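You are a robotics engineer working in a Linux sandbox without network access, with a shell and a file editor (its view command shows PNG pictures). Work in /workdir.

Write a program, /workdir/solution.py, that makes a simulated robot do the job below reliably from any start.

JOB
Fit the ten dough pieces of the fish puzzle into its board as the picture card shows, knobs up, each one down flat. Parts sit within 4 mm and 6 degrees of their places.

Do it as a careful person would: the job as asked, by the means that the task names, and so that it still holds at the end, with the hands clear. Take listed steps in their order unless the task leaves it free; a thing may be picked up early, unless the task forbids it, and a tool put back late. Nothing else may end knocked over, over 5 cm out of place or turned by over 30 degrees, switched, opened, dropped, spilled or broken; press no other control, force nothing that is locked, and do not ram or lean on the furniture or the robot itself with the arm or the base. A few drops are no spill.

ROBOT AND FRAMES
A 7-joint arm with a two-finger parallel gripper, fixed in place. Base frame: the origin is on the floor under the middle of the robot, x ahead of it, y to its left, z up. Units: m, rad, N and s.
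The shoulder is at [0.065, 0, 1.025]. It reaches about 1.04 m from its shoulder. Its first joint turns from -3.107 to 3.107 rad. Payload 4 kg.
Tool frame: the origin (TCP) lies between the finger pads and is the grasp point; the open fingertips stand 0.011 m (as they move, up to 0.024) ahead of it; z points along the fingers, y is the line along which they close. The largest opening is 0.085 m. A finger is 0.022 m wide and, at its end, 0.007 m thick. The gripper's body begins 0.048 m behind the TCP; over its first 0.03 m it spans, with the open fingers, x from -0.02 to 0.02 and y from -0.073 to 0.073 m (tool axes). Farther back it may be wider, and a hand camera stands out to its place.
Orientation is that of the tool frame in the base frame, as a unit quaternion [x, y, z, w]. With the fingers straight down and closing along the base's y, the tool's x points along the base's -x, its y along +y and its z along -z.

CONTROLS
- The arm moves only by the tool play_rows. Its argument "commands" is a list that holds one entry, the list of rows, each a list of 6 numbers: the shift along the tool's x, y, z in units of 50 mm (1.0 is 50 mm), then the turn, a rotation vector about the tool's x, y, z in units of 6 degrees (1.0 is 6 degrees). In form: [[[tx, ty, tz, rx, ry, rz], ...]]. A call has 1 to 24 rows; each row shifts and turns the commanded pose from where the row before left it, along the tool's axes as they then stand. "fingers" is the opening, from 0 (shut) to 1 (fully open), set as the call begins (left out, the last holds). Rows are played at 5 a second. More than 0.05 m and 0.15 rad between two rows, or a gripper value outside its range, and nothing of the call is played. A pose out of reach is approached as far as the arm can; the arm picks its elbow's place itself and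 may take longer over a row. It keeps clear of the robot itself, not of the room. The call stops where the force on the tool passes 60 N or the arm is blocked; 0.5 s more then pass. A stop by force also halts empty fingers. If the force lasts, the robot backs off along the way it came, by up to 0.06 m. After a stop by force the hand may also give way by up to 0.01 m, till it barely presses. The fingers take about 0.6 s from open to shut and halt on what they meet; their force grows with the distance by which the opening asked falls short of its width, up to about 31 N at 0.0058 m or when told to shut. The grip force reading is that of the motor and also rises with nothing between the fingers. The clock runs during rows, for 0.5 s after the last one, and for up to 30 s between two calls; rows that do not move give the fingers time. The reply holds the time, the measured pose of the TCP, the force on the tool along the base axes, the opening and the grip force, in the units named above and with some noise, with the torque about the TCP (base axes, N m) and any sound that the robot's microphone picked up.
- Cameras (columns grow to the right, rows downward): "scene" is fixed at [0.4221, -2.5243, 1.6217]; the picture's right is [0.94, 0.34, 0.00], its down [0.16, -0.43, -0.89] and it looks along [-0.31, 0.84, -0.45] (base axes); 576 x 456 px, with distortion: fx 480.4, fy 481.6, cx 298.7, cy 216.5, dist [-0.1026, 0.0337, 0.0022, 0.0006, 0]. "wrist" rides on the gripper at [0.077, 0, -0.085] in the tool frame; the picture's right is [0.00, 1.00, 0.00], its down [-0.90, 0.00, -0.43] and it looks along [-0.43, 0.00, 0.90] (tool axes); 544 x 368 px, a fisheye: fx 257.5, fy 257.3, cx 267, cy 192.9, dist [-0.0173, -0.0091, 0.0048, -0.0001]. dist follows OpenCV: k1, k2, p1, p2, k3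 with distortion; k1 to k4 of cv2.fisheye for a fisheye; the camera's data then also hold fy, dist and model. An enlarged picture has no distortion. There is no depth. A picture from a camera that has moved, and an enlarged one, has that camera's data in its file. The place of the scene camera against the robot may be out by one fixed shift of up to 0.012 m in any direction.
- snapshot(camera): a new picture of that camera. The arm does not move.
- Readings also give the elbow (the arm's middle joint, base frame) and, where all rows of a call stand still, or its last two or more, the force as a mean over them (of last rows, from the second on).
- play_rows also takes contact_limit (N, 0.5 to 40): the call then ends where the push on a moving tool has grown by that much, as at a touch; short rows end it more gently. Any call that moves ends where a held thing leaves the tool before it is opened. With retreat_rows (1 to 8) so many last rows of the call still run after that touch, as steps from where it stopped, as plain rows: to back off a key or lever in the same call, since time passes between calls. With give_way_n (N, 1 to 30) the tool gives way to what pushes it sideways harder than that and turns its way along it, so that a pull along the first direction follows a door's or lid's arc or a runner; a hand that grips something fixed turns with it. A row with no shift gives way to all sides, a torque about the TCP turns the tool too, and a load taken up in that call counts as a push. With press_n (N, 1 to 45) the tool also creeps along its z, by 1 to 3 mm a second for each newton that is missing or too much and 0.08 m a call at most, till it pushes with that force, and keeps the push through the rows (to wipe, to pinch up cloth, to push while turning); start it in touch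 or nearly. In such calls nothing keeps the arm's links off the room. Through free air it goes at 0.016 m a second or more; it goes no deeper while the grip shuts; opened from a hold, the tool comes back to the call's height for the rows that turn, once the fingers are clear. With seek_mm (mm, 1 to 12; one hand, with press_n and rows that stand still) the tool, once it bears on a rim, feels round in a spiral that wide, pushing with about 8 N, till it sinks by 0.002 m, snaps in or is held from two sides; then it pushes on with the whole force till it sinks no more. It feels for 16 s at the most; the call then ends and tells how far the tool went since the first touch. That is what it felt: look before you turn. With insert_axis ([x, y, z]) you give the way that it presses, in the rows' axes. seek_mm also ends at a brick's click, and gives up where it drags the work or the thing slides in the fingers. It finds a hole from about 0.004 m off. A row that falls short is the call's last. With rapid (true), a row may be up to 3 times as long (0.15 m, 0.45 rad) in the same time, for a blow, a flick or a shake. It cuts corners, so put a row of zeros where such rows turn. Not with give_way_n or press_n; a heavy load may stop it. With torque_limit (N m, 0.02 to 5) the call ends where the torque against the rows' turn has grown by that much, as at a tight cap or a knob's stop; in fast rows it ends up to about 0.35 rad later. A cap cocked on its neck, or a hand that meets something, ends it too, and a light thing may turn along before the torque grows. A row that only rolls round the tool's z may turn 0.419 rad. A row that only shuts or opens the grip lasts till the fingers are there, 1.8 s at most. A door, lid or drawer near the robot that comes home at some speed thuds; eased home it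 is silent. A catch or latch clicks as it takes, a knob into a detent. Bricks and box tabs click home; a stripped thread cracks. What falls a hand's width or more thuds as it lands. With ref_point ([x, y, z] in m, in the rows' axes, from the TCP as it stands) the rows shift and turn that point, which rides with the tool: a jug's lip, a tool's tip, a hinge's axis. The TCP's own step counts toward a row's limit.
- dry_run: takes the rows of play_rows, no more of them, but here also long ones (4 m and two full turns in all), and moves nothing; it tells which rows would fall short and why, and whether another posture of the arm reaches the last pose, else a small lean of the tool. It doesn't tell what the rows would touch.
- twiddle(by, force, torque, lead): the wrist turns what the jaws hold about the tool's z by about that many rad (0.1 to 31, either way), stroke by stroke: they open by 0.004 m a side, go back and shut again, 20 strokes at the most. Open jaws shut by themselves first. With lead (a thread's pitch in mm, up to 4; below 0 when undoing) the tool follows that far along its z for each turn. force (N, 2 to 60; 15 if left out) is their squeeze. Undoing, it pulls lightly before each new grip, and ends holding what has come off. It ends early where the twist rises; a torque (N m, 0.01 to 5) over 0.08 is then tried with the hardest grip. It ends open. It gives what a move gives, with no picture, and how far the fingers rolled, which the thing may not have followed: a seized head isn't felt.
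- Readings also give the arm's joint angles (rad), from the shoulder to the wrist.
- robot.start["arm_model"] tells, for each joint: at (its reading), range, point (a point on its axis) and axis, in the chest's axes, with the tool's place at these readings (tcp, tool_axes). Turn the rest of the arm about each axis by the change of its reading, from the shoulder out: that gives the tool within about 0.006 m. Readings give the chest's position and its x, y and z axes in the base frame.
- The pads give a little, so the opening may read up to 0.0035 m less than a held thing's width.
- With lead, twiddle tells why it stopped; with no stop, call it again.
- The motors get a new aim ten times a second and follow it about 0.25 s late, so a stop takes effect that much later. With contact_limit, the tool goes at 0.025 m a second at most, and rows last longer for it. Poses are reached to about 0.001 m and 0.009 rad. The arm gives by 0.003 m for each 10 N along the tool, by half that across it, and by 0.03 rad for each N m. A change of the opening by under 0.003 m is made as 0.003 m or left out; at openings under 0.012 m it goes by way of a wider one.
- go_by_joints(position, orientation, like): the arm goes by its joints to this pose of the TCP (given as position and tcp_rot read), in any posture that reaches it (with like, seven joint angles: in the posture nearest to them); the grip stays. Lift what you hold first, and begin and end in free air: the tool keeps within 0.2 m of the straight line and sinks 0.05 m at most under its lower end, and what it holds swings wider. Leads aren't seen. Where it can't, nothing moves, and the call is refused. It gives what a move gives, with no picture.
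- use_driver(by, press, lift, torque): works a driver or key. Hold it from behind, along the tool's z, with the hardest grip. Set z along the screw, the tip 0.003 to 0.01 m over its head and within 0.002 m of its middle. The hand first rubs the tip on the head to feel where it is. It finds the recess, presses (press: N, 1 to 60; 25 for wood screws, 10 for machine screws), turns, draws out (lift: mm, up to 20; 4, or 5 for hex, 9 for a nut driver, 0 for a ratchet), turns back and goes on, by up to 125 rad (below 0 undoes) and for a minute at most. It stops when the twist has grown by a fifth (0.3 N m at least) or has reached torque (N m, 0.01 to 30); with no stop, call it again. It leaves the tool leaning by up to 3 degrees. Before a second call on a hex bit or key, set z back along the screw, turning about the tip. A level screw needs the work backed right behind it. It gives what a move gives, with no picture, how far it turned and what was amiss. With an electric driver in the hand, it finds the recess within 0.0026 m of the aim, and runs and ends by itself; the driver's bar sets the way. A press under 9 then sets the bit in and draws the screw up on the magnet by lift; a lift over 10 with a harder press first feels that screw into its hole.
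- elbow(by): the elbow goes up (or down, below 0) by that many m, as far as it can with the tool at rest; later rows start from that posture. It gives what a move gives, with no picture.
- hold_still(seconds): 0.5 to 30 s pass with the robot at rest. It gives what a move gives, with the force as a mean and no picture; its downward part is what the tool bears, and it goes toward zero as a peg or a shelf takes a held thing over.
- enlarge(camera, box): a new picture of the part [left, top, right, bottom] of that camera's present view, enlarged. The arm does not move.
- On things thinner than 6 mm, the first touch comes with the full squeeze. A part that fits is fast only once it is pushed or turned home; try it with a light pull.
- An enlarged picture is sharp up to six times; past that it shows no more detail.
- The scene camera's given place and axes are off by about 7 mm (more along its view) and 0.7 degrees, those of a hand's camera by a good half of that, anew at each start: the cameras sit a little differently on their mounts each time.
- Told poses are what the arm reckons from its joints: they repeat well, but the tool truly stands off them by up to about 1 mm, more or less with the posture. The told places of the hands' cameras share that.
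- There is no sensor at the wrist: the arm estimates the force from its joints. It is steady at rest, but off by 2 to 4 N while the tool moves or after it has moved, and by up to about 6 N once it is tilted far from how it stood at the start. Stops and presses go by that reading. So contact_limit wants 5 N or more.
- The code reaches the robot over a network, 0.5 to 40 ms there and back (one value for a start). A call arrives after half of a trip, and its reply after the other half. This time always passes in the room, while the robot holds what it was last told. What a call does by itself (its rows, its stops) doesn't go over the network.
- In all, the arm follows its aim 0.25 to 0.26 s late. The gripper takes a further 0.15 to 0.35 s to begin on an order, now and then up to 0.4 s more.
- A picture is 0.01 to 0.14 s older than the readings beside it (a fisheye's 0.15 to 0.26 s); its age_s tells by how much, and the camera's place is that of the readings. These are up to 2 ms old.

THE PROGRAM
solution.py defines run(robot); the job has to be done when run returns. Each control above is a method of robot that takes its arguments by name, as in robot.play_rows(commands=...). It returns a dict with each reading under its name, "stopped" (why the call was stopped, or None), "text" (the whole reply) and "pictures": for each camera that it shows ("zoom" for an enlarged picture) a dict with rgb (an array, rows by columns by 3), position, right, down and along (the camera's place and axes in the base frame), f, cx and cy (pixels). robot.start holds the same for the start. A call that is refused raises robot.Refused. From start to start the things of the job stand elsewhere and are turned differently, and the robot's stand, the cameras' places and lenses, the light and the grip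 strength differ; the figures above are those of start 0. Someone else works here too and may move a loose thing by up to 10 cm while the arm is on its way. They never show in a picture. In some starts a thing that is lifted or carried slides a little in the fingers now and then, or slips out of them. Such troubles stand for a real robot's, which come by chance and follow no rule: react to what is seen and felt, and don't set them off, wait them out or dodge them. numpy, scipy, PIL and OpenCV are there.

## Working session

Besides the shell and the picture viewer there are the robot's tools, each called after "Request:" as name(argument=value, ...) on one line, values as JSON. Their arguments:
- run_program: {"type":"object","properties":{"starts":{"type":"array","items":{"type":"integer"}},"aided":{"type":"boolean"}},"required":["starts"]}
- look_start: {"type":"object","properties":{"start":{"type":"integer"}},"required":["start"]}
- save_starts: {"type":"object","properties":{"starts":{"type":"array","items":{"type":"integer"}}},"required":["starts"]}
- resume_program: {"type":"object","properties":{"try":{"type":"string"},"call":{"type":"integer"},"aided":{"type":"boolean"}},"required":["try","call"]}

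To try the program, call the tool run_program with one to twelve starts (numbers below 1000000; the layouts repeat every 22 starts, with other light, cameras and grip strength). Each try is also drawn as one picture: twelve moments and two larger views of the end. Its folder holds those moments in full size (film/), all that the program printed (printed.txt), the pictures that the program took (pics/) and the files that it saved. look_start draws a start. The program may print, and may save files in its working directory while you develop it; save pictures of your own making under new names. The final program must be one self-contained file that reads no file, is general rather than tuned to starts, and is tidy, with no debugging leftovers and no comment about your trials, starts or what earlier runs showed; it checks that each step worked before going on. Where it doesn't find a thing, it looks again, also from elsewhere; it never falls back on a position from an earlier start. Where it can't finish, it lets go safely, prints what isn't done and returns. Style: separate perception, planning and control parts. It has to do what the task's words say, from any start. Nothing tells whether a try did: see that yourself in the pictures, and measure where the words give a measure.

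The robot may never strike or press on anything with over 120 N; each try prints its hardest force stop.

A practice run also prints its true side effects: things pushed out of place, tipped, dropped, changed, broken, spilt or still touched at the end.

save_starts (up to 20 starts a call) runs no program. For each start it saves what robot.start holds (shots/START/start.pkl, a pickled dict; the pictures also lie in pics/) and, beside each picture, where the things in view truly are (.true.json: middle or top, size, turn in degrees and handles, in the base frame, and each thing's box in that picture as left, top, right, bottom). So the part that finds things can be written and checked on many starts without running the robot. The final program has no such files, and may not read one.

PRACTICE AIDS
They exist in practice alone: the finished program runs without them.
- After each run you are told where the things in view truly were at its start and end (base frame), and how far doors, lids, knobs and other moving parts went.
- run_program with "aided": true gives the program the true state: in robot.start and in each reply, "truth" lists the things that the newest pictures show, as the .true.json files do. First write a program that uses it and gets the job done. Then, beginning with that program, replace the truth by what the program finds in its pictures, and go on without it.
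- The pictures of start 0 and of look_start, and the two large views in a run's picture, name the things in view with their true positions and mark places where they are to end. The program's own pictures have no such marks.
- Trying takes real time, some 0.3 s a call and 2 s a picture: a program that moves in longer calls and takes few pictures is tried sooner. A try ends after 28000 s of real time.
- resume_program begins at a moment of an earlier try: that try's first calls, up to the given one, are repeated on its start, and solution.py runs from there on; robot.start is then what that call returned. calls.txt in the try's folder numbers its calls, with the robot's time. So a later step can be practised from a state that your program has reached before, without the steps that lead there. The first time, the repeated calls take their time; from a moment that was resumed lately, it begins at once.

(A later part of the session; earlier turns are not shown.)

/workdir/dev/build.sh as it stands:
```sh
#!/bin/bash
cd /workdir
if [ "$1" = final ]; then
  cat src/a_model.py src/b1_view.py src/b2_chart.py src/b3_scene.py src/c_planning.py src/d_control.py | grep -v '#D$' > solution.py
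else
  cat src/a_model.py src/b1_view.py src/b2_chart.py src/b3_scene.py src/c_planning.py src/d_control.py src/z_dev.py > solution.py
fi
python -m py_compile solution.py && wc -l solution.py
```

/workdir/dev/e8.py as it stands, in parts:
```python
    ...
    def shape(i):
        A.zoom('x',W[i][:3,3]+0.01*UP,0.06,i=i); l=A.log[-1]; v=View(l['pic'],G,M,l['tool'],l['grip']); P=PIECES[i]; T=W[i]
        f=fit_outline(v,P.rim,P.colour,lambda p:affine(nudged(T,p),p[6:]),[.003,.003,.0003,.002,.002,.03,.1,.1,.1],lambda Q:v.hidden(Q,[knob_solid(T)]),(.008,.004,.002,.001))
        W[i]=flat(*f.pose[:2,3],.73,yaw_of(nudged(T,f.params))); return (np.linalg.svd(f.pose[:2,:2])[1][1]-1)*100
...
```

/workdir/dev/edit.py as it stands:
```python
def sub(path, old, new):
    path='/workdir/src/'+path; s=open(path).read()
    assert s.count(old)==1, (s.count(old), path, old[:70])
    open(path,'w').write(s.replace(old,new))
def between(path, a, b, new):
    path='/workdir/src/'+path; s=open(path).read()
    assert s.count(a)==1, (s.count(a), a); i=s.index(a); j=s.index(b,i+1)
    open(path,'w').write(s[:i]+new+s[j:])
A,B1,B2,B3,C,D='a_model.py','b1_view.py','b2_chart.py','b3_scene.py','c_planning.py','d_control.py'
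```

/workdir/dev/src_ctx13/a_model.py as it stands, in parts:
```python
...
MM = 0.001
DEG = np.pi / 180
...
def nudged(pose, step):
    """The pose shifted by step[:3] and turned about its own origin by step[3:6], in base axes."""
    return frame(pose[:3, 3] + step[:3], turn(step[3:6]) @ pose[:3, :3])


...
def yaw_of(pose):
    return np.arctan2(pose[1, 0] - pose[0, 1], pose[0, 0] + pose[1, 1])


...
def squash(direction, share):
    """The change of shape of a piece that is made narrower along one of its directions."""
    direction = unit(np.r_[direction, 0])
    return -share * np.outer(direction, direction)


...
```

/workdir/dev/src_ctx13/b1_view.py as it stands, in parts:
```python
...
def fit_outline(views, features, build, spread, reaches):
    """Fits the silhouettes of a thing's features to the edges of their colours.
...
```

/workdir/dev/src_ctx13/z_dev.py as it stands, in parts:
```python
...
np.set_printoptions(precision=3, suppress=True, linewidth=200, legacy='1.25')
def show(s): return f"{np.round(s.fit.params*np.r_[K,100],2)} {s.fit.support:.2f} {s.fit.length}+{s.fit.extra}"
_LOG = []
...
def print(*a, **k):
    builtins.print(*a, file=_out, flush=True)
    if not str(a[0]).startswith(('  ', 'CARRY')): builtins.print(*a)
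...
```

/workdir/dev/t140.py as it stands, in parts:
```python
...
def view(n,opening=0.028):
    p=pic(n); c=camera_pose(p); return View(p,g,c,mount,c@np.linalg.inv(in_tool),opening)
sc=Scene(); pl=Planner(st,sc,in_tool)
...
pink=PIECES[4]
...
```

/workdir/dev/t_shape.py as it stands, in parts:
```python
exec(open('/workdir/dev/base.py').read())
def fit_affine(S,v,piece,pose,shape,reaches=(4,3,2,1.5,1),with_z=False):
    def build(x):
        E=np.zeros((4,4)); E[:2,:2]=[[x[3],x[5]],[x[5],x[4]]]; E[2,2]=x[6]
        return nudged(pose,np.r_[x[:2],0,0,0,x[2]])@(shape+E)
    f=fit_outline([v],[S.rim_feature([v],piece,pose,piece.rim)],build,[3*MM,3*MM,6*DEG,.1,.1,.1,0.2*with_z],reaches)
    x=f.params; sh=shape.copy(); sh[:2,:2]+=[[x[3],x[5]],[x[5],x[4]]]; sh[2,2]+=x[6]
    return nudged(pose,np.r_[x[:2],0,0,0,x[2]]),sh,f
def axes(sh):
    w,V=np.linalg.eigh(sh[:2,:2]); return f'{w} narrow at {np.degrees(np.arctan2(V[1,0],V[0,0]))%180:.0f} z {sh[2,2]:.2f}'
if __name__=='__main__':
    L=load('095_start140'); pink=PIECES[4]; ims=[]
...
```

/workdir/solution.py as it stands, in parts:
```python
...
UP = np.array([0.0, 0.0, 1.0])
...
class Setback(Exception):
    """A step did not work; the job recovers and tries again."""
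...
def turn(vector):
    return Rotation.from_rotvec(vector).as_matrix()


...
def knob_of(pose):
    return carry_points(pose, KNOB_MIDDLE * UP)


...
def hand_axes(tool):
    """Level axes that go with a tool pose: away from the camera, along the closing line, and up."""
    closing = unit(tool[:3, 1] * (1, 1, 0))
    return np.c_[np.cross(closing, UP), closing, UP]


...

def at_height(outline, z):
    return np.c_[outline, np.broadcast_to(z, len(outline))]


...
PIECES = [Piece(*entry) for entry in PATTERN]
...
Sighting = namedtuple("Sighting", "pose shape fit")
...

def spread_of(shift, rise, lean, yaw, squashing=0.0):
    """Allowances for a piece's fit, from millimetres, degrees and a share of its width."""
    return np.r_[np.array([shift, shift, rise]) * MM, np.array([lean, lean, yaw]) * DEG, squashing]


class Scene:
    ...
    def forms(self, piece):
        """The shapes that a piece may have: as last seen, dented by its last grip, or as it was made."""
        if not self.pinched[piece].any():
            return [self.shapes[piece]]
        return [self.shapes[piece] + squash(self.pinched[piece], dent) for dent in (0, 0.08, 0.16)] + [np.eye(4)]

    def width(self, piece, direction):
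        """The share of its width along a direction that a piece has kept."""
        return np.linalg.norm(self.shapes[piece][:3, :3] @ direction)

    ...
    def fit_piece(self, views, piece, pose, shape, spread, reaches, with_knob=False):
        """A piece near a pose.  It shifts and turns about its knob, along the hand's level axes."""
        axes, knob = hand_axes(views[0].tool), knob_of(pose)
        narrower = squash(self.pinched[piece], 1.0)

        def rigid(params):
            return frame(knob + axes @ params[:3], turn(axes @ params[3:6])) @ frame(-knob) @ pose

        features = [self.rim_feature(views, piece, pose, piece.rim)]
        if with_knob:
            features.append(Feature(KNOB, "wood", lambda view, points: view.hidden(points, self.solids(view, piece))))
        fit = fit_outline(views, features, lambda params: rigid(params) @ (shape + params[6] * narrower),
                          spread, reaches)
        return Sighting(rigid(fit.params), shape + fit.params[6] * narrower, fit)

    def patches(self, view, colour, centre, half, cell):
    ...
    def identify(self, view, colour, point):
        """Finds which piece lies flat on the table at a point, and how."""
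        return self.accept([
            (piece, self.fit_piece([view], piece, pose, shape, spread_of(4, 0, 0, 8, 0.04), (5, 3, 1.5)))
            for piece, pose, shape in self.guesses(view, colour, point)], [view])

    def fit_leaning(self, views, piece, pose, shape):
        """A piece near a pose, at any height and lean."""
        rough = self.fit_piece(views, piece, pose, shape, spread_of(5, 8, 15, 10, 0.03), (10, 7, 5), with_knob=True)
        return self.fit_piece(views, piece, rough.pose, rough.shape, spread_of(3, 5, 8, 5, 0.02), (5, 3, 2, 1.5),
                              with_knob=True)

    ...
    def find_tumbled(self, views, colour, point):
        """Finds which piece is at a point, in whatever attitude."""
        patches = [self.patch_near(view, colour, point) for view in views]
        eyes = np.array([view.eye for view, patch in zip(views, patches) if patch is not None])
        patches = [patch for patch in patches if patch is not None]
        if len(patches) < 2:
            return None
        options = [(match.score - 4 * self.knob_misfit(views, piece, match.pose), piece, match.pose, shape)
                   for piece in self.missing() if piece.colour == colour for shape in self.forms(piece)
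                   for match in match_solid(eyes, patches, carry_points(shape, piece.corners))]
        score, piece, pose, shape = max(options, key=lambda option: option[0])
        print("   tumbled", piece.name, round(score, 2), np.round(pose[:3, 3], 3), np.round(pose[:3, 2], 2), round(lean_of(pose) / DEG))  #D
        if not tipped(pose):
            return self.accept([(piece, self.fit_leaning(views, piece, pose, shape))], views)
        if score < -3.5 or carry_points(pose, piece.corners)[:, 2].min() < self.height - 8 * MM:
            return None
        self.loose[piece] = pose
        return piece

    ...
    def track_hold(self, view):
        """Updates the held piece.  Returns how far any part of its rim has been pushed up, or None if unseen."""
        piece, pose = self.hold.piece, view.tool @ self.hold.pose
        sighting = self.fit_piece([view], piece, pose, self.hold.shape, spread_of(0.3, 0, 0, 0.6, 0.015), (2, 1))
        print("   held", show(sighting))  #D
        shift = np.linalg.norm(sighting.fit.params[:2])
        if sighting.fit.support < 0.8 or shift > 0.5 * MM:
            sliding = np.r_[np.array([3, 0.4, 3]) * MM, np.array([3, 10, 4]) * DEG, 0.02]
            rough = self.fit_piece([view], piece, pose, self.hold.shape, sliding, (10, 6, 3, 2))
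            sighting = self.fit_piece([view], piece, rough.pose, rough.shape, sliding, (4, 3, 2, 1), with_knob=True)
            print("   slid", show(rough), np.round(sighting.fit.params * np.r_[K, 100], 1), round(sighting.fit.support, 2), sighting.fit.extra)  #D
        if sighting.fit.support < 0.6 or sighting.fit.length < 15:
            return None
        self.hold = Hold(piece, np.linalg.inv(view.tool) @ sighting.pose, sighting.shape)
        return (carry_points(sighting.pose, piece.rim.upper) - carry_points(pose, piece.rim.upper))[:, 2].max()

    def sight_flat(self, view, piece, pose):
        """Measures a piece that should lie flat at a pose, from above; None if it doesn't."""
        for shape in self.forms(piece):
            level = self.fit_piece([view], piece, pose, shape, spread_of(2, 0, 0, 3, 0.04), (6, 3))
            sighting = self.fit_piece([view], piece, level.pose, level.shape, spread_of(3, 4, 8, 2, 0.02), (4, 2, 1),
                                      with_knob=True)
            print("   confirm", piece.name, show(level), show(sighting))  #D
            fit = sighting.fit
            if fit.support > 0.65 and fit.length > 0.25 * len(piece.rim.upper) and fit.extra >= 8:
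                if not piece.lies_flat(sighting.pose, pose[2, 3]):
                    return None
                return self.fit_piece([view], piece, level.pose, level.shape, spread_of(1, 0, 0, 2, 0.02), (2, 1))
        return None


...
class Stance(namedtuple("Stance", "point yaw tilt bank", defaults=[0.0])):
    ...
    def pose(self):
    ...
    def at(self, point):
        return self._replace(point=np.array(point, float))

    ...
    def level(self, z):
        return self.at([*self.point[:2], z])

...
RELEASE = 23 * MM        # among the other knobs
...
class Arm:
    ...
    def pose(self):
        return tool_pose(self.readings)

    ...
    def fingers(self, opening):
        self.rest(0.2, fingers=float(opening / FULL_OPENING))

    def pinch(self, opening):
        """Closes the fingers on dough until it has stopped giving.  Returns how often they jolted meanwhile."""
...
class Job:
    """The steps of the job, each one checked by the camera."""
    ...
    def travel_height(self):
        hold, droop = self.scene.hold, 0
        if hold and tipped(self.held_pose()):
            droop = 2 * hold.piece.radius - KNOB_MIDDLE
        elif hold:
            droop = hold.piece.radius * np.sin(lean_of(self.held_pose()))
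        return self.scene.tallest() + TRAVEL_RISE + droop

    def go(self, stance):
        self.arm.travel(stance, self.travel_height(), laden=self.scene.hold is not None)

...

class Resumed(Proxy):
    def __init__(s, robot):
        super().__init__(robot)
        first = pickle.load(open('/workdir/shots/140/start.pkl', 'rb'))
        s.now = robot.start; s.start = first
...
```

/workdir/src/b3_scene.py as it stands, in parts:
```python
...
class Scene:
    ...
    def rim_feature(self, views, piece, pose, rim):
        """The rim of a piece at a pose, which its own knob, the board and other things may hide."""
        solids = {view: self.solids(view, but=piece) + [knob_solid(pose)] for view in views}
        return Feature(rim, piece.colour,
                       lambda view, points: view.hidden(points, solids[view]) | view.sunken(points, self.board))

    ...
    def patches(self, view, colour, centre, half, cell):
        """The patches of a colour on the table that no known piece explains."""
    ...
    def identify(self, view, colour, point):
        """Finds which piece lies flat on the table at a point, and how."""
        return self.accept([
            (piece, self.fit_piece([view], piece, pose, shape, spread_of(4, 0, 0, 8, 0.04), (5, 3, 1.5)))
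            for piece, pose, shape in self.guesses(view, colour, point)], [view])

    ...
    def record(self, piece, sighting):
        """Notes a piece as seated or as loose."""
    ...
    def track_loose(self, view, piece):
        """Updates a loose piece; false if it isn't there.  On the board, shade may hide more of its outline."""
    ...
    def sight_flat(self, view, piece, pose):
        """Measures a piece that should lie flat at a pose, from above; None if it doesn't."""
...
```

View /tmp/v.png

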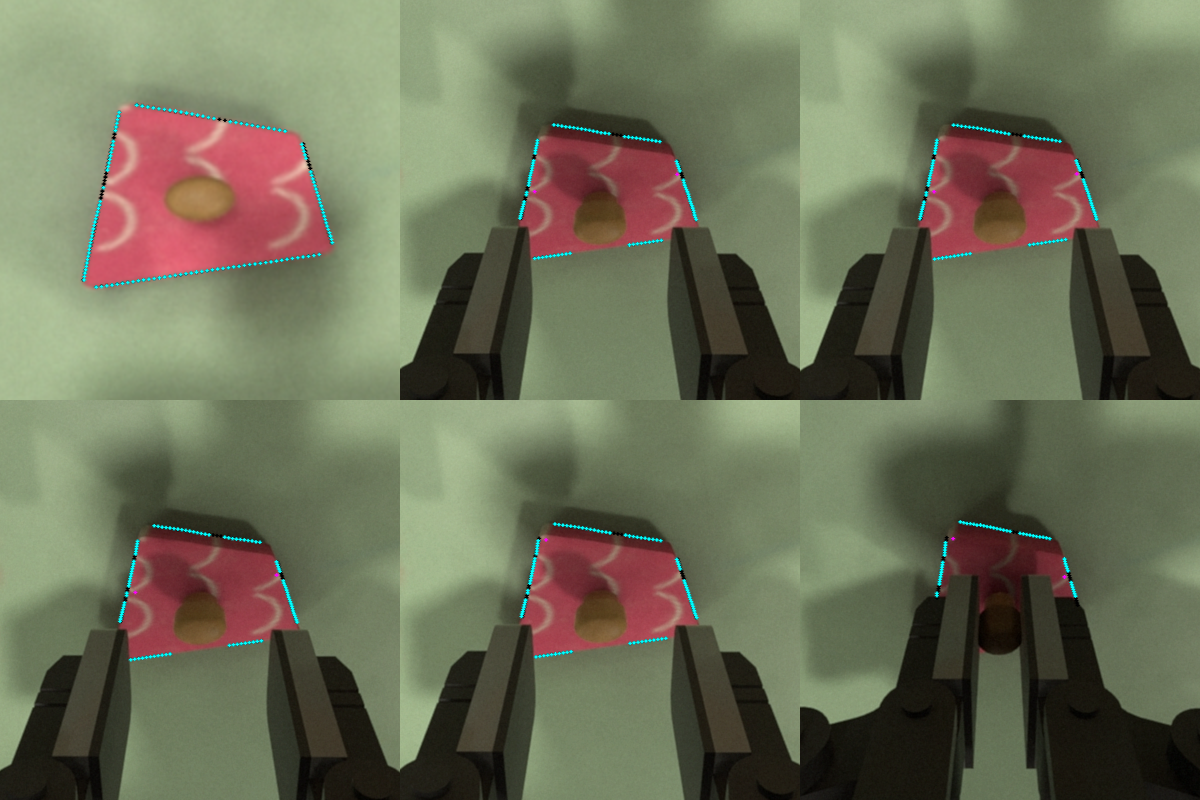

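```bash
cd /workdir && sed -n '1,/^pink=PIECES/p' dev/t140.py > dev/t140b.py && cat >> dev/t140b.py <<'E'
src=open('/workdir/dev/t_shape.py').read(); exec(src[src.index('def fit_affine'):src.index("if __name__")])
v=view(397); pts=sc.patches(v,'pink',np.r_[v.eye[:2],0],0.25,2*MM); sc.identify(v,'pink',pts[0].mean(0))
ds=[]
for a,b in ((397,411),(459,473)):
    v=view(a); sc.track_loose(v,pink); P=sc.loose[pink]; sc.pinched[pink]=v.tool[:3,1]@P[:3,:3]; ds.append(sc.pinched[pink]); P0=P
    s=sc.sight_flat(view(b),pink,P); sc.record(pink,s)
    P,sh,f=fit_affine(sc,view(b),pink,sc.loose[pink],sc.shapes[pink])
    print('PINCH at',round(np.degrees(np.arctan2(ds[-1][1],ds[-1][0]))%180),axes(sh),round(f.support,2),'yaw',yaw_of(P0)/DEG,yaw_of(P)/DEG)
v=view(473)
for name,mk in dict(add=lambda a,b:np.eye(4)+squash(ds[0],a)+squash(ds[1],b),mul=lambda a,b:(np.eye(4)+squash(ds[1],b))@(np.eye(4)+squash(ds[0],a)),rev=lambda a,b:(np.eye(4)+squash(ds[0],a))@(np.eye(4)+squash(ds[1],b))).items():
    f=fit_outline([v],[sc.rim_feature([v],pink,P,pink.rim)],lambda x:nudged(P,np.r_[x[:2],0,0,0,x[2]])@mk(0.14+x[3],0.36+x[4]),[3*MM,3*MM,8*DEG,.1,.1],(5,4,3,2,1.5,1))
    print('MODEL',name,round(f.support,2),f.params[3:]+(0.14,0.36),yaw_of(P)/DEG+f.params[2]/DEG)
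E
python dev/t140b.py | grep -E 'PINCH|MODEL'
```

```text
PINCH at 138 [0.87 1.01] narrow at 134 z 1.00 0.93 yaw 101.81482652666071 100.87796964938838
PINCH at 79 [0.58 0.94] narrow at 94 z 1.00 0.92 yaw 100.78625910907455 92.3878860456029
MODEL add 0.75 [0.14 0.38] 93.69413089281878
MODEL mul 0.74 [0.14 0.39] 95.03108593879134
MODEL rev 0.73 [0.15 0.39] 93.31804878780842
```

```bash
cd /workdir && cp solution.py /tmp/resume_sol.py && python - <<'E'
exec(open('dev/edit.py').read())
sub(A,'''def at_height(outline, z):''','''def skew(direction):
    """The change of shape of a piece whose dent along a direction is turned a little, per depth and angle."""
    return squash(turn(45 * DEG * UP) @ direction, 1.0) - squash(turn(-45 * DEG * UP) @ direction, 1.0)


def at_height(outline, z):''')
sub(B3,'''def spread_of(shift, rise, lean, yaw, squashing=0.0):
    """Allowances for a piece's fit, from millimetres, degrees and a share of its width."""
    return np.r_[np.array([shift, shift, rise]) * MM, np.array([lean, lean, yaw]) * DEG, squashing]
''','''def spread_of(shift, rise, lean, yaw, squashing=0.0, skewing=0):
    """Allowances for a piece's fit, in millimetres and degrees; `squashing` is a share of its width."""
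    return np.r_[np.array([shift, shift, rise]) * MM, np.array([lean, lean, yaw]) * DEG, squashing, skewing * DEG]
''')
sub(B3,'''        """A piece near a pose.  It shifts and turns about its knob, along the hand's level axes."""
        axes, knob = hand_axes(views[0].tool), knob_of(pose)
        narrower = squash(self.pinched[piece], 1.0)

''','''        """A piece near a pose.  It shifts and turns about its knob, along the hand's level axes.

        The dent of its last grip may be deeper than thought, and may run askew: an oval knob turns in the fingers.
        """
        axes, knob = hand_axes(views[0].tool), knob_of(pose)
        depth = 1 - np.linalg.eigvalsh(shape[:2, :2])[0]
        narrower, askew = squash(self.pinched[piece], 1.0), depth * skew(self.pinched[piece])

        def dented(params):
            return shape + params[6] * narrower + params[7] * askew

''')
sub(B3,'''        fit = fit_outline(views, features, lambda params: rigid(params) @ (shape + params[6] * narrower),
                          spread, reaches)
        return Sighting(rigid(fit.params), shape + fit.params[6] * narrower, fit)
''','''        fit = fit_outline(views, features, lambda params: rigid(params) @ dented(params), spread, reaches)
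        return Sighting(rigid(fit.params), dented(fit.params), fit)
''')
sub(B3,'spread_of(4, 0, 0, 8, 0.04)','spread_of(4, 0, 0, 8, 0.04, 6)')
sub(B3,'''spread_of(5, 8, 15, 10, 0.03), (10, 7, 5), with_knob=True)
        return self.fit_piece(views, piece, rough.pose, rough.shape, spread_of(3, 5, 8, 5, 0.02), (5, 3, 2, 1.5),''','''spread_of(5, 8, 15, 10, 0.03), (10, 7, 5), with_knob=True)
        return self.fit_piece(views, piece, rough.pose, rough.shape, spread_of(3, 5, 8, 5, 0.02, 6), (5, 3, 2, 1.5),''')
sub(B3,'''            sliding = np.r_[np.array([3, 0.4, 3]) * MM, np.array([3, 10, 4]) * DEG, 0.02]''','''            sliding = np.r_[np.array([3, 0.4, 3]) * MM, np.array([3, 10, 4]) * DEG, 0.02, 0]''')
sub(B3,'''np.round(sighting.fit.params * np.r_[K, 100], 1)''','''np.round(sighting.fit.params[:7] * np.r_[K, 100], 1)''')
sub(B3,'''spread_of(2, 0, 0, 3, 0.04), (6, 3))''','''spread_of(2, 0, 0, 3, 0.04, 6), (6, 3))''')
sub(B3,'''spread_of(1, 0, 0, 2, 0.02), (2, 1))''','''spread_of(1, 0, 0, 2, 0.02, 6), (2, 1))''')
sub(B3,'score < -3.5','score < -3')
E
sed -i 's/np.r_\[K,100\]/np.r_[K,100,57.3]/' src/z_dev.py dev/base.py dev/x_head.py
python dev/t140.py 2>&1 | sed -n 5,22p | cut -c1-220
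```

```text
pink lower middle
   loose [ 0.   -0.    0.   -0.   -0.    0.01  0.    0.  ] 0.93 121+0 [1. 1. 1. 1.]
   confirm pink lower middle [ 0.06  0.2   0.    0.    0.   -1.21 13.55  0.  ] 0.88 132+0 [-0.1  -0.01  0.25  0.1  -0.5  -0.01  0.36 -0.  ] 0.83 125+37
-> [1.   1.   0.87]
   loose [-0.15  0.04  0.   -0.   -0.    0.31 -0.    0.  ] 0.91 117+0 [0.94 0.93 1.   1.  ]
   confirm pink lower middle [  1.82   4.78  -0.     0.    -0.   -10.81  15.22 -10.94] 0.44 66+0 [ 2.38  0.12 -2.48 -1.06  7.63 -0.74 -0.39  0.  ] 0.55 83+2
   confirm pink lower middle [  1.08   3.38  -0.     0.    -0.   -10.    13.07  -5.15] 0.49 73+0 [-1.22 -2.44 -0.14  7.53 -2.3   0.15  0.42  0.  ] 0.51 77+23
   confirm pink lower middle [-0.33 -0.27 -0.   -0.   -0.   -8.67 19.74  6.87] 0.91 136+0 [-0.12  0.11  0.17 -0.4  -0.34 -0.07  0.07  0.  ] 0.93 139+37
-> [1.   0.94 0.58]
   loose [ 0.02  0.46 -0.   -0.   -0.    0.02 -0.   -0.  ] 0.90 104+0 [0.93 0.58 1.   1.  ]
width 0.8750573179666699
   pinched [-0.05  0.28 -0.01  0.    0.    0.05  2.74  0.  ] 0.83 58+0
[1.   0.82 0.53]
   board [-0.04  0.07  0.2  -0.08  0.04 -0.  ] 0.75 826
   board [ 0.07 -0.22 -0.13  0.17 -0.14  0.11] 0.69 588
   accept [('pink lower middle', -21, 0.65, 0.76), ('pink lower middle', -21, 0.65, 0.76), ('pink lower middle', -21, 0.65, 0.75)]
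<__main__.Piece object at 0x7f261a01d220>
Traceback (most recent call last):
```

```bash
cd /workdir && python - <<'E'
exec(open('dev/edit.py').read())
sub(B3,'''        return [self.shapes[piece] + squash(self.pinched[piece], dent) for dent in (0, 0.08, 0.16)] + [np.eye(4)]''',
'''        dented = [self.shapes[piece] + squash(self.pinched[piece], dent) for dent in (0, 0.08, 0.16, 0.28)]
        return dented + [np.eye(4)]''')
s=open('/tmp/resume_sol.py').read(); open('dev/resume140.py','w').write(s[s.index('\nclass Resumed'):])
E
cp /tmp/s140.pkl dev/s140.pkl; dev/build.sh; cat dev/resume140.py >> solution.py; python -m py_compile solution.py
```

```text
2075 solution.py
```

Request:
resume_program(try="093_start140", call=463)

```text
start 140: the program ran to its end; ended at 685 s after 194 calls; force stops 0; side effects: none; picture: runs/096_start140/film.png
truly, at the start (base frame, m): puzzle board middle [0.504, 0.394, 0.738], turned -48.0 degrees; puzzle piece middle [0.769, 0.308, 0.747], turned -122.0 degrees; puzzle piece middle [0.347, 0.291, 0.747], turned -165.0 degrees; puzzle piece middle [0.665, 0.04, 0.747], turned 44.0 degrees; puzzle piece middle [0.434, 0.704, 0.747], turned 154.0 degrees; puzzle piece middle [0.408, 0.183, 0.747], turned 102.0 degrees; puzzle piece middle [0.224, 0.508, 0.747], turned -62.0 degrees; puzzle piece middle [0.492, 0.119, 0.747], turned 171.0 degrees; puzzle piece middle [0.239, 0.349, 0.747], turned -14.0 degrees; puzzle piece middle [0.692, 0.226, 0.747], turned 180.0 degrees; puzzle piece middle [0.347, 0.556, 0.747], turned -110.0 degrees
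truly, at the end (base frame, m): puzzle board middle [0.504, 0.394, 0.738], turned -48.0 degrees; puzzle piece middle [0.442, 0.464, 0.755], turned -48.0 degrees; puzzle piece middle [0.497, 0.446, 0.755], turned -47.0 degrees; puzzle piece middle [0.456, 0.409, 0.755], turned -48.0 degrees; puzzle piece middle [0.529, 0.407, 0.755], turned -48.0 degrees; puzzle piece middle [0.49, 0.371, 0.755], turned -46.0 degrees; puzzle piece middle [0.54, 0.357, 0.755], turned -47.0 degrees; puzzle piece middle [0.59, 0.338, 0.755], turned -48.0 degrees; puzzle piece middle [0.547, 0.303, 0.755], turned -49.0 degrees; puzzle piece middle [0.567, 0.432, 0.755], turned -48.0 degrees; puzzle piece middle [0.458, 0.342, 0.755], turned -48.0 degrees; picture card middle [0.773, 0.54, 0.858], turned -45.0 degrees
The orange upper middle: the grip is too weak.
seated 10 attempts [0, 0, 0, 2, 5, 0, 0, 0, 0, 0]
```

```bash
cd /workdir && grep -E 'CARRY|pinch |steady|STOP|confirm (pink|orange upper)|align|floor|The ' runs/096_start140/out.txt | cut -c1-170 | tail -28; cat dev/t_dents.py | head -40; ls dev/e0*.py dev/e*.py | tr '\n' ' '
```

```text
   steady 0.0115 2.4
   confirm pink lower middle [-0.63 -0.87 -0.    0.   -0.   -0.79  0.97 -0.79] 0.91 137+0 [-0.19  0.   -1.08  0.05 -0.61  0.03 -0.55  0.  ] 0.92 138+33
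CARRY pink lower middle 0.5 8 False t 569.2
   STOP 0.0107 1.5 [-1.3, -1.1, -0.9] [0.5448, 0.1475, 0.7745]
   steady 0.0111 2.3
  pic 21 align call 94 t 589.5
   align [-0.13 -0.85 34.04  1.18 -0.44  0.15] seat [-0.17  0.04  0.06] slide 1.8 2.2
  pic 22 align call 97 t 591.5
   align [-0.68 -0.37 -0.43 -1.96  1.67 -0.02] seat [-0.11  0.05  0.1 ] slide 0.7 2.1
   floor [ 0.01 -0.16  0.51  0.05  0.07  0.19] [ 0.02 -0.05  0.29] [-0.68  0.39 14.9 ]
   confirm pink lower middle [ 0.66  0.27 -0.   -0.   -0.    0.32  2.98  0.31] 0.91 137+0 [-0.28 -0.09 -0.81  0.24 -0.92  0.04 -0.35 -0.  ] 0.93 139+35
CARRY orange upper middle 5.6 24 False t 603.5
   pinch 10.9 0.0118 9.3
   STOP 0.02 1.9 [-1.4, -1.5, -1.2] [0.4311, 0.7009, 0.775]
   steady 0.0115 1.7
The orange upper middle: the grip is too weak.
   confirm orange upper middle [-0.23  0.31 -0.    0.   -0.   -0.41  8.61  0.  ] 0.86 125+0 [-0.09  0.09  0.12 -0.27 -0.29 -0.02  0.07 -0.  ] 0.87 127+38
CARRY orange upper middle 5.7 24 False t 629.2
   pinch 10.9 0.0126 6.7
   steady 0.0115 4.3
  pic 29 align call 158 t 662.1
   align [-0.03  0.46 32.63 -0.08  0.11  0.37] seat [ 0.2  -0.14 -0.07] slide 0.7 4.3
  pic 30 align call 161 t 664.2
   align [ 0.21  0.03 -0.42  0.01  0.1  -0.1 ] seat [ 0.21 -0.14 -0.07] slide 0.5 4.5
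   floor [-0.06  0.13  0.58  0.01 -0.06 -0.07] [ 0.07 -0.1  -0.13] [-3.59  0.21 16.43]
   confirm orange upper middle [ 0.05  0.23 -0.   -0.   -0.   -0.28  0.42  0.64] 0.83 121+0 [ 0.07  0.03 -0.41 -0.14  0.26 -0.03 -0.25  0.  ] 0.86 125+36
   confirm pink lower middle [ 0.1   0.4  -0.   -0.   -0.    0.06  0.25  0.03] 0.93 139+0 [ 0.14 -0.22 -1.7   0.85 -0.15  0.04 -0.62 -0.  ] 0.93 139+24
   confirm orange upper middle [-0.15  0.17 -0.    0.    0.    0.42  0.81  2.93] 0.85 124+0 [-0.11 -0.11 -0.86  0.47  0.07 -0.03 -0.54  0.  ] 0.86 125+25
exec(open('/workdir/dev/base.py').read())
import re
for d in sorted(glob.glob('/workdir/runs/'+sys.argv[1])):
    L=load(d.split('/')[-1]); sh=L[-1]['scene']['shapes']; t=open(d+'/out.txt').read()
    gf=[float(m) for m in re.findall(r'(?:STOP|pinch [\d.]+|steady) [\d.]+ ([\d.]+)',t)]
    print(d.split('/')[-1],[int(round(100*(1-np.linalg.svd(sh[k][:2,:2])[1].min()))) for k in range(10)],sorted(gf)[-4:])
dev/e10.py dev/e11.py dev/e12.py dev/e13.py dev/e14.py dev/e15.py dev/e16.py dev/e17.py dev/e18.py dev/e19.py dev/e2.py dev/e20.py dev/e21.py dev/e22.py dev/e23.py dev/e24.py dev/e25.py dev/e26.py dev/e27.py dev/e28.py dev/e29.py dev/e3.py dev/e30.py dev/e31.py dev/e32.py dev/e33.py dev/e34.py dev/e35.py dev/e36.py dev/e37.py dev/e38.py dev/e39.py dev/e4.py dev/e40.py dev/e41.py dev/e5.py dev/e6.py dev/e7.py dev/e8.py dev/e9.py dev/edit.py dev/elb.py dev/ev.py dev/ev3.py dev/ev4.py dev/ev5.py dev/ev6.py ls: cannot access 'dev/e0*.py': No such file or directory
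```

```bash
cd /workdir && for f in e39 e40 e41; do echo "== $f"; cat dev/$f.py | cut -c1-200; done; ls -d runs/086* runs/087* runs/090*
```

```text
== e39
def run(robot):
    import builtins
    job = Job(robot); arm = job.arm; cam = job.camera
    np.set_printoptions(precision=2, suppress=True, linewidth=200)
    K = np.array([1e3, 1e3, 1e3, 57.3, 57.3, 57.3])
    base = arm.stance
    rng = np.random.default_rng(0)
    for k in range(4):
        goal = base._replace(tilt=base.tilt + 0.1 * k, yaw=base.yaw + 0.1 * k).at(base.point + np.r_[rng.normal(size=2) * 0.01, 0.01 * k])
        arm.settle(goal)
        for j in range(4):
            r = robot.enlarge(camera='wrist', box=[200, 100, 260, 160])
            if k == j == 0: builtins.print([x for x in r], r['text'][:300])
            vt = cam.view(r['pictures']['zoom']).tool
            builtins.print(k, j, 'read', difference(arm.pose(), goal.pose()) * K, 'cam', difference(vt, goal.pose()) * K)
            arm.rest(0.2)
    builtins.print(arm.readings['position'], arm.readings['tcp_rot'])
== e40
MODES='ABCD'
def run(robot):
    J=Job(robot); A=J.arm; pl=J.planner; S=J.scene; rng=np.random.default_rng(int(robot.start['pictures']['wrist']['rgb'].sum()))
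    J.find_work(); J.calibrate(); J.search()
    f=lambda mm: float(mm*MM/FULL_OPENING)
    def play(rows,**k):
        A.readings=r=robot.play_rows(commands=[rows],**k)
        return '%s%.1f/%.1f'%('STOP:' if r['stopped'] else '',r['grip_width']*1e3,r['grip_force'])
    Z=[[0]*6]
    for i,p in enumerate(PIECES):
        order=[*rng.permutation(4),*rng.permutation(4)]
        for turned,m in zip((0,-25,25,-50,50,-75,75,10,-10),order):
            if p not in S.loose or not S.on_table(p): break
            mode=MODES[m]
            pose=S.loose[p]; a=pl.facing(knob_of(pose),turned*DEG,16*DEG)
            if not pl.strain(a)<8: continue
            try:
                J.go(a.raised(SPOT_HEIGHT)); A.fingers(OPEN)
                if not S.track_loose(J.look(pose[:3,3]+PIECE_TOP*UP,0.07),p): break
                pose=S.loose[p]; a=a.at(knob_of(pose)); A.settle(a.raised(-4*MM) if mode=='D' else a); line=S.pinched[p]=A.pose()[:3,1]@pose[:3,:3]; w0=S.width(p,line)
            except Setback: continue
            rs=[play(Z,fingers=f(11.4 if mode=='C' else 10.8))]
            up=(3*MM*A.pose()[2,:3]/(50*MM)).tolist()
            rs.append(play(([up+[0,0,0]] if mode=='B' else Z)+Z*17))
            if mode=='B': play([[-u for u in up]+[0,0,0]]+Z)
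            for _ in range(3):
                try: J.release(); J.inspect(p,pose); break
                except Setback: pass
            w=S.width(p,line)
            log(i,mode,'%.2f %.2f'%(w0,w),*rs)
            if w<0.96: break
== e41
import time
MODES='ASHD'
def run(robot):
    J=Job(robot); A=J.arm; pl=J.planner; S=J.scene; rng=np.random.default_rng(int(robot.start['pictures']['wrist']['rgb'].sum()))
    J.find_work(2); J.calibrate(); J.search()
    f=lambda mm: float(mm*MM/FULL_OPENING)
    texts=set()
    def note(r):
        A.readings=r
        if r['stopped']: texts.add(r['stopped'])
        return '%s%.1f/%.1f'%('STOP:' if r['stopped'] else '',r['grip_width']*1e3,r['grip_force'])
    def play(rows,**k): return note(robot.play_rows(commands=[rows],**k))
    Z=[[0]*6]
    for i,p in enumerate(PIECES):
        order=[*rng.permutation(4),*rng.permutation(4)]
        for turned,m in zip((0,-25,25,-50,50,-75,75,10,-10),order):
            if p not in S.loose or not S.on_table(p): break
            mode=MODES[m]
            pose=S.loose[p]; a=pl.facing(knob_of(pose),turned*DEG,16*DEG)
            if not pl.strain(a)<8: continue
            try:
                J.go(a.raised(SPOT_HEIGHT)); A.fingers(OPEN)
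                if not S.track_loose(J.look(pose[:3,3]+PIECE_TOP*UP,0.07),p): break
                pose=S.loose[p]; a=a.at(knob_of(pose)); A.settle(a.raised(-3.5*MM) if mode=='D' else a); line=S.pinched[p]=A.pose()[:3,1]@pose[:3,:3]; w0=S.width(p,line)
            except Setback: continue
            if mode=='S':
                rs=[play([[0,0,0.004,0,0,0]],fingers=f(10.9))]; time.sleep(4)
            else:
                rs=[play(Z,fingers=f(10.9))]
                rs.append(note(robot.hold_still(seconds=3)) if mode=='H' else play(Z*15))
            rs.append(play(Z*8))
            for _ in range(3):
                try: J.release(); J.inspect(p,pose); break
                except Setback: pass
            w=S.width(p,line)
            log(i,mode,'%.2f %.2f'%(w0,w),*rs)
            if w<0.95: break
    log('#',texts)
runs/086_start0
runs/087_start1006
runs/087_start38
runs/087_start62
runs/087_start97
runs/090_start1006
runs/090_start38
runs/090_start49
runs/090_start97
```

```bash
cd /workdir && cat > dev/stress_dent.py <<'E'

_squeeze, _seat = Job.squeeze, Job.seat
_rng = np.random.default_rng(); _order = list(_rng.permutation(10))
_dents = {PIECES[_order[0]]: [9.0, 7.5], PIECES[_order[1]]: [8.0], PIECES[_order[2]]: [9.5, 9.0], PIECES[_order[3]]: [7.0]}
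_drops = {PIECES[_order[0]], PIECES[_order[2]]}
def squeeze(self, piece):
    if _dents.get(piece):
        w = self.scene.width(piece, self.scene.pinched[piece])
        self.arm.pinch(_dents[piece].pop(0) * MM * w)
        raise Setback("test dent")
    _squeeze(self, piece)
def seat(self, stance):
    piece = self.scene.hold.piece
    if piece in _drops:
        _drops.remove(piece)
        self.go(stance.at(stance.point + np.r_[_rng.normal(size=2) * 0.012, 0]).level(self.travel_height()))
        self.arm.fingers(RELEASE)
        raise Setback("test drop")
    _seat(self, stance)
Job.squeeze, Job.seat = squeeze, seat
E
dev/build.sh; cat dev/stress_dent.py >> solution.py; python -m py_compile solution.py
```

```text
2075 solution.py
```

Request:
run_program(starts=[3,10,140,61])

```text
start 3: the program ran to its end; ended at 1002 s after 900 calls; force stops 0; side effects: none; picture: runs/097_start3/film.png
truly, at the start (base frame, m): puzzle board middle [0.448, 0.428, 0.738], turned -43.0 degrees; puzzle piece middle [0.683, 0.2, 0.747], turned 110.0 degrees; puzzle piece middle [0.205, 0.418, 0.747], turned 116.0 degrees; puzzle piece middle [0.544, 0.109, 0.747], turned -32.0 degrees; puzzle piece middle [0.219, 0.738, 0.747], turned -114.0 degrees; puzzle piece middle [0.374, 0.223, 0.747], turned 7.0 degrees; puzzle piece middle [0.182, 0.619, 0.747], turned -59.0 degrees; puzzle piece middle [0.718, 0.426, 0.747], turned -52.0 degrees; puzzle piece middle [0.25, 0.516, 0.747], turned -53.0 degrees; puzzle piece middle [0.557, 0.234, 0.747], turned 68.0 degrees; puzzle piece middle [0.112, 0.442, 0.747], turned 22.0 degrees
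truly, at the end (base frame, m): puzzle board middle [0.448, 0.428, 0.738], turned -43.0 degrees; puzzle piece middle [0.38, 0.492, 0.755], turned -43.0 degrees; puzzle piece middle [0.437, 0.48, 0.755], turned -42.0 degrees; puzzle piece middle [0.399, 0.438, 0.755], turned -42.0 degrees; puzzle piece middle [0.472, 0.444, 0.755], turned -43.0 degrees; puzzle piece middle [0.436, 0.405, 0.755], turned -42.0 degrees; puzzle piece middle [0.486, 0.395, 0.755], turned -43.0 degrees; puzzle piece middle [0.538, 0.379, 0.755], turned -43.0 degrees; puzzle piece middle [0.5, 0.342, 0.755], turned -42.0 degrees; puzzle piece middle [0.507, 0.471, 0.755], turned -43.0 degrees; puzzle piece middle [0.407, 0.372, 0.755], turned -43.0 degrees; picture card middle [0.557, 0.673, 0.858], turned -45.0 degrees
truly, parts that move: mini oven door turns from 0 (shut) to 88 (open) degrees: -0 at the start, -0 to -0 on the way, -0 at the end; top drawer slides from 0 (shut) to 475 (open) mm: 0 at the start, 0 to 0 on the way, 0 at the end
The orange lower tail: it is not where it was.
The orange lower tail: a move was cut short (stopped in row 5: the held thing left the tool; the commanded pose is now the measured one).
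The red belly fin: test dent.
The red belly fin: test dent.
The blue top fin: test dent.
The purple upper tail: test dent.
The red belly fin: a move was cut short (stopped in row 5: the held thing left the tool; the commanded pose is now the measured one).
The red upper front: test dent.
The blue top fin: test dent.
The blue top fin: test drop.
The red upper front: a move was cut short (stopped in row 5: the held thing left the tool; the commanded pose is now the measured one).
The red belly fin: test drop.
All ten pieces are down flat in their places.
calls 900 pics 160 real 478 attempts [1, 3, 1, 1, 1, 1, 2, 3, 5, 6]
worst offset [2.41 1.22]

start 10: the program ran to its end; ended at 975 s after 911 calls; force stops 0; side effects: none; picture: runs/097_start10/film.png
truly, at the start (base frame, m): puzzle board middle [0.558, 0.403, 0.738], turned -46.0 degrees; puzzle piece middle [0.862, 0.28, 0.747], turned -71.0 degrees; puzzle piece middle [0.318, 0.487, 0.747], turned 147.0 degrees; puzzle piece middle [0.545, 0.142, 0.747], turned 26.0 degrees; puzzle piece middle [0.35, 0.685, 0.747], turned 69.0 degrees; puzzle piece middle [0.441, 0.239, 0.747], turned -15.0 degrees; puzzle piece middle [0.292, 0.313, 0.747], turned -71.0 degrees; puzzle piece middle [0.721, 0.245, 0.747], turned 56.0 degrees; puzzle piece middle [0.238, 0.56, 0.747], turned 171.0 degrees; puzzle piece middle [0.643, 0.107, 0.747], turned -107.0 degrees; puzzle piece middle [0.393, 0.59, 0.747], turned -26.0 degrees
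truly, at the end (base frame, m): puzzle board middle [0.558, 0.403, 0.738], turned -46.0 degrees; puzzle piece middle [0.493, 0.471, 0.755], turned -46.0 degrees; puzzle piece middle [0.549, 0.455, 0.755], turned -46.0 degrees; puzzle piece middle [0.511, 0.416, 0.755], turned -46.0 degrees; puzzle piece middle [0.583, 0.419, 0.755], turned -48.0 degrees; puzzle piece middle [0.545, 0.381, 0.755], turned -46.0 degrees; puzzle piece middle [0.594, 0.369, 0.755], turned -45.0 degrees; puzzle piece middle [0.645, 0.349, 0.755], turned -47.0 degrees; puzzle piece middle [0.604, 0.314, 0.755], turned -47.0 degrees; puzzle piece middle [0.619, 0.443, 0.755], turned -47.0 degrees; puzzle piece middle [0.514, 0.35, 0.755], turned -46.0 degrees; picture card middle [0.661, 0.643, 0.858], turned -40.0 degrees
The blue top fin: test dent.
The blue top fin: test dent.
The blue top fin: test drop.
The blue top fin: the grip is too weak.
The purple upper tail: test dent.
The green rear: test dent.
The red upper front: test dent.
The green rear: test dent.
The green rear: test drop.
All ten pieces are down flat in their places.
calls 911 pics 169 real 458 attempts [1, 4, 1, 1, 1, 5, 2, 1, 6, 1]
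worst offset [1.65 1.79]

start 140: the program ran to its end; ended at 1472 s after 1412 calls; force stops 0; side effects: none; picture: runs/097_start140/film.png
truly, at the start (base frame, m): puzzle board middle [0.504, 0.394, 0.738], turned -48.0 degrees; puzzle piece middle [0.769, 0.308, 0.747], turned -122.0 degrees; puzzle piece middle [0.347, 0.291, 0.747], turned -165.0 degrees; puzzle piece middle [0.665, 0.04, 0.747], turned 44.0 degrees; puzzle piece middle [0.434, 0.704, 0.747], turned 154.0 degrees; puzzle piece middle [0.408, 0.183, 0.747], turned 102.0 degrees; puzzle piece middle [0.224, 0.508, 0.747], turned -62.0 degrees; puzzle piece middle [0.492, 0.119, 0.747], turned 171.0 degrees; puzzle piece middle [0.239, 0.349, 0.747], turned -14.0 degrees; puzzle piece middle [0.692, 0.226, 0.747], turned 180.0 degrees; puzzle piece middle [0.347, 0.556, 0.747], turned -110.0 degrees
truly, at the end (base frame, m): puzzle board middle [0.504, 0.394, 0.738], turned -48.0 degrees; puzzle piece middle [0.442, 0.464, 0.755], turned -48.0 degrees; puzzle piece middle [0.497, 0.445, 0.755], turned -48.0 degrees; puzzle piece middle [0.456, 0.409, 0.755], turned -48.0 degrees; puzzle piece middle [0.528, 0.407, 0.755], turned -48.0 degrees; puzzle piece middle [0.489, 0.37, 0.755], turned -46.0 degrees; puzzle piece middle [0.539, 0.358, 0.755], turned -48.0 degrees; puzzle piece middle [0.59, 0.337, 0.755], turned -47.0 degrees; puzzle piece middle [0.543, 0.132, 0.74], turned 0.0 degrees; puzzle piece middle [0.566, 0.432, 0.755], turned -48.0 degrees; puzzle piece middle [0.459, 0.341, 0.755], turned -46.0 degrees; picture card middle [0.773, 0.54, 0.858], turned -45.0 degrees
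truly, parts that move: mini oven door turns from 0 (shut) to 88 (open) degrees: -0 at the start, -0 to -0 on the way, -0 at the end
The yellow head: it is not where it was.
The red belly fin: test dent.
The orange lower tail: test dent.
The red belly fin: test dent.
The red belly fin: test drop.
The purple upper tail: test dent.
The red belly fin: the grip is too weak.
The red belly fin: the grip is too weak.
The red belly fin: the grip is too weak.
The red upper front: test dent.
The purple upper tail: test dent.
The purple upper tail: test drop.
The purple upper tail: it is not between the fingers.
The orange lower tail: the grip is too weak.
The orange lower tail: it is not where it was.
The orange lower tail: it is not between the fingers.
The orange lower tail: a move was cut short (stopped in row 6: the held thing left the tool; the commanded pose is now the measured one).
The orange lower tail: its edge is not between the fingers.
The orange lower tail: it is not where it was.
The orange lower tail: the grip is too weak.
The orange lower tail: the grip is too weak.
Not in place: orange lower tail.
calls 1412 pics 291 real 710 attempts [2, 2, 1, 1, 1, 1, 6, 12, 1, 8]
worst offset [2.01 1.53]

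start 61: the program ran to its end; ended at 878 s after 825 calls; force stops 0; side effects: none; picture: runs/097_start61/film.png
truly, at the start (base frame, m): puzzle board middle [0.476, 0.441, 0.738], turned -40.0 degrees; puzzle piece middle [0.754, 0.37, 0.747], turned 18.0 degrees; puzzle piece middle [0.232, 0.418, 0.747], turned -146.0 degrees; puzzle piece middle [0.537, 0.093, 0.747], turned 141.0 degrees; puzzle piece middle [0.241, 0.756, 0.747], turned 156.0 degrees; puzzle piece middle [0.302, 0.276, 0.747], turned 90.0 degrees; puzzle piece middle [0.328, 0.629, 0.747], turned 102.0 degrees; puzzle piece middle [0.414, 0.237, 0.747], turned 144.0 degrees; puzzle piece middle [0.095, 0.543, 0.747], turned 125.0 degrees; puzzle piece middle [0.478, 0.183, 0.747], turned -73.0 degrees; puzzle piece middle [0.232, 0.531, 0.747], turned -60.0 degrees
truly, at the end (base frame, m): puzzle board middle [0.476, 0.441, 0.738], turned -40.0 degrees; puzzle piece middle [0.405, 0.501, 0.755], turned -40.0 degrees; puzzle piece middle [0.463, 0.492, 0.755], turned -39.0 degrees; puzzle piece middle [0.428, 0.45, 0.755], turned -40.0 degrees; puzzle piece middle [0.499, 0.459, 0.755], turned -39.0 degrees; puzzle piece middle [0.465, 0.417, 0.755], turned -39.0 degrees; puzzle piece middle [0.516, 0.411, 0.755], turned -40.0 degrees; puzzle piece middle [0.569, 0.398, 0.755], turned -40.0 degrees; puzzle piece middle [0.532, 0.358, 0.755], turned -39.0 degrees; puzzle piece middle [0.533, 0.487, 0.755], turned -39.0 degrees; puzzle piece middle [0.438, 0.383, 0.755], turned -41.0 degrees; picture card middle [0.653, 0.637, 0.858], turned -39.0 degrees
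The blue top fin: it is not where it was.
The yellow head: test dent.
The yellow head: test dent.
The yellow head: test drop.
The green rear: test dent.
The red upper front: test dent.
The blue lower front: test dent.
The blue lower front: test dent.
The blue lower front: test drop.
All ten pieces are down flat in their places.
calls 825 pics 145 real 411 attempts [5, 2, 5, 1, 1, 2, 1, 1, 2, 1]
worst offset [1.44 0.97]
```

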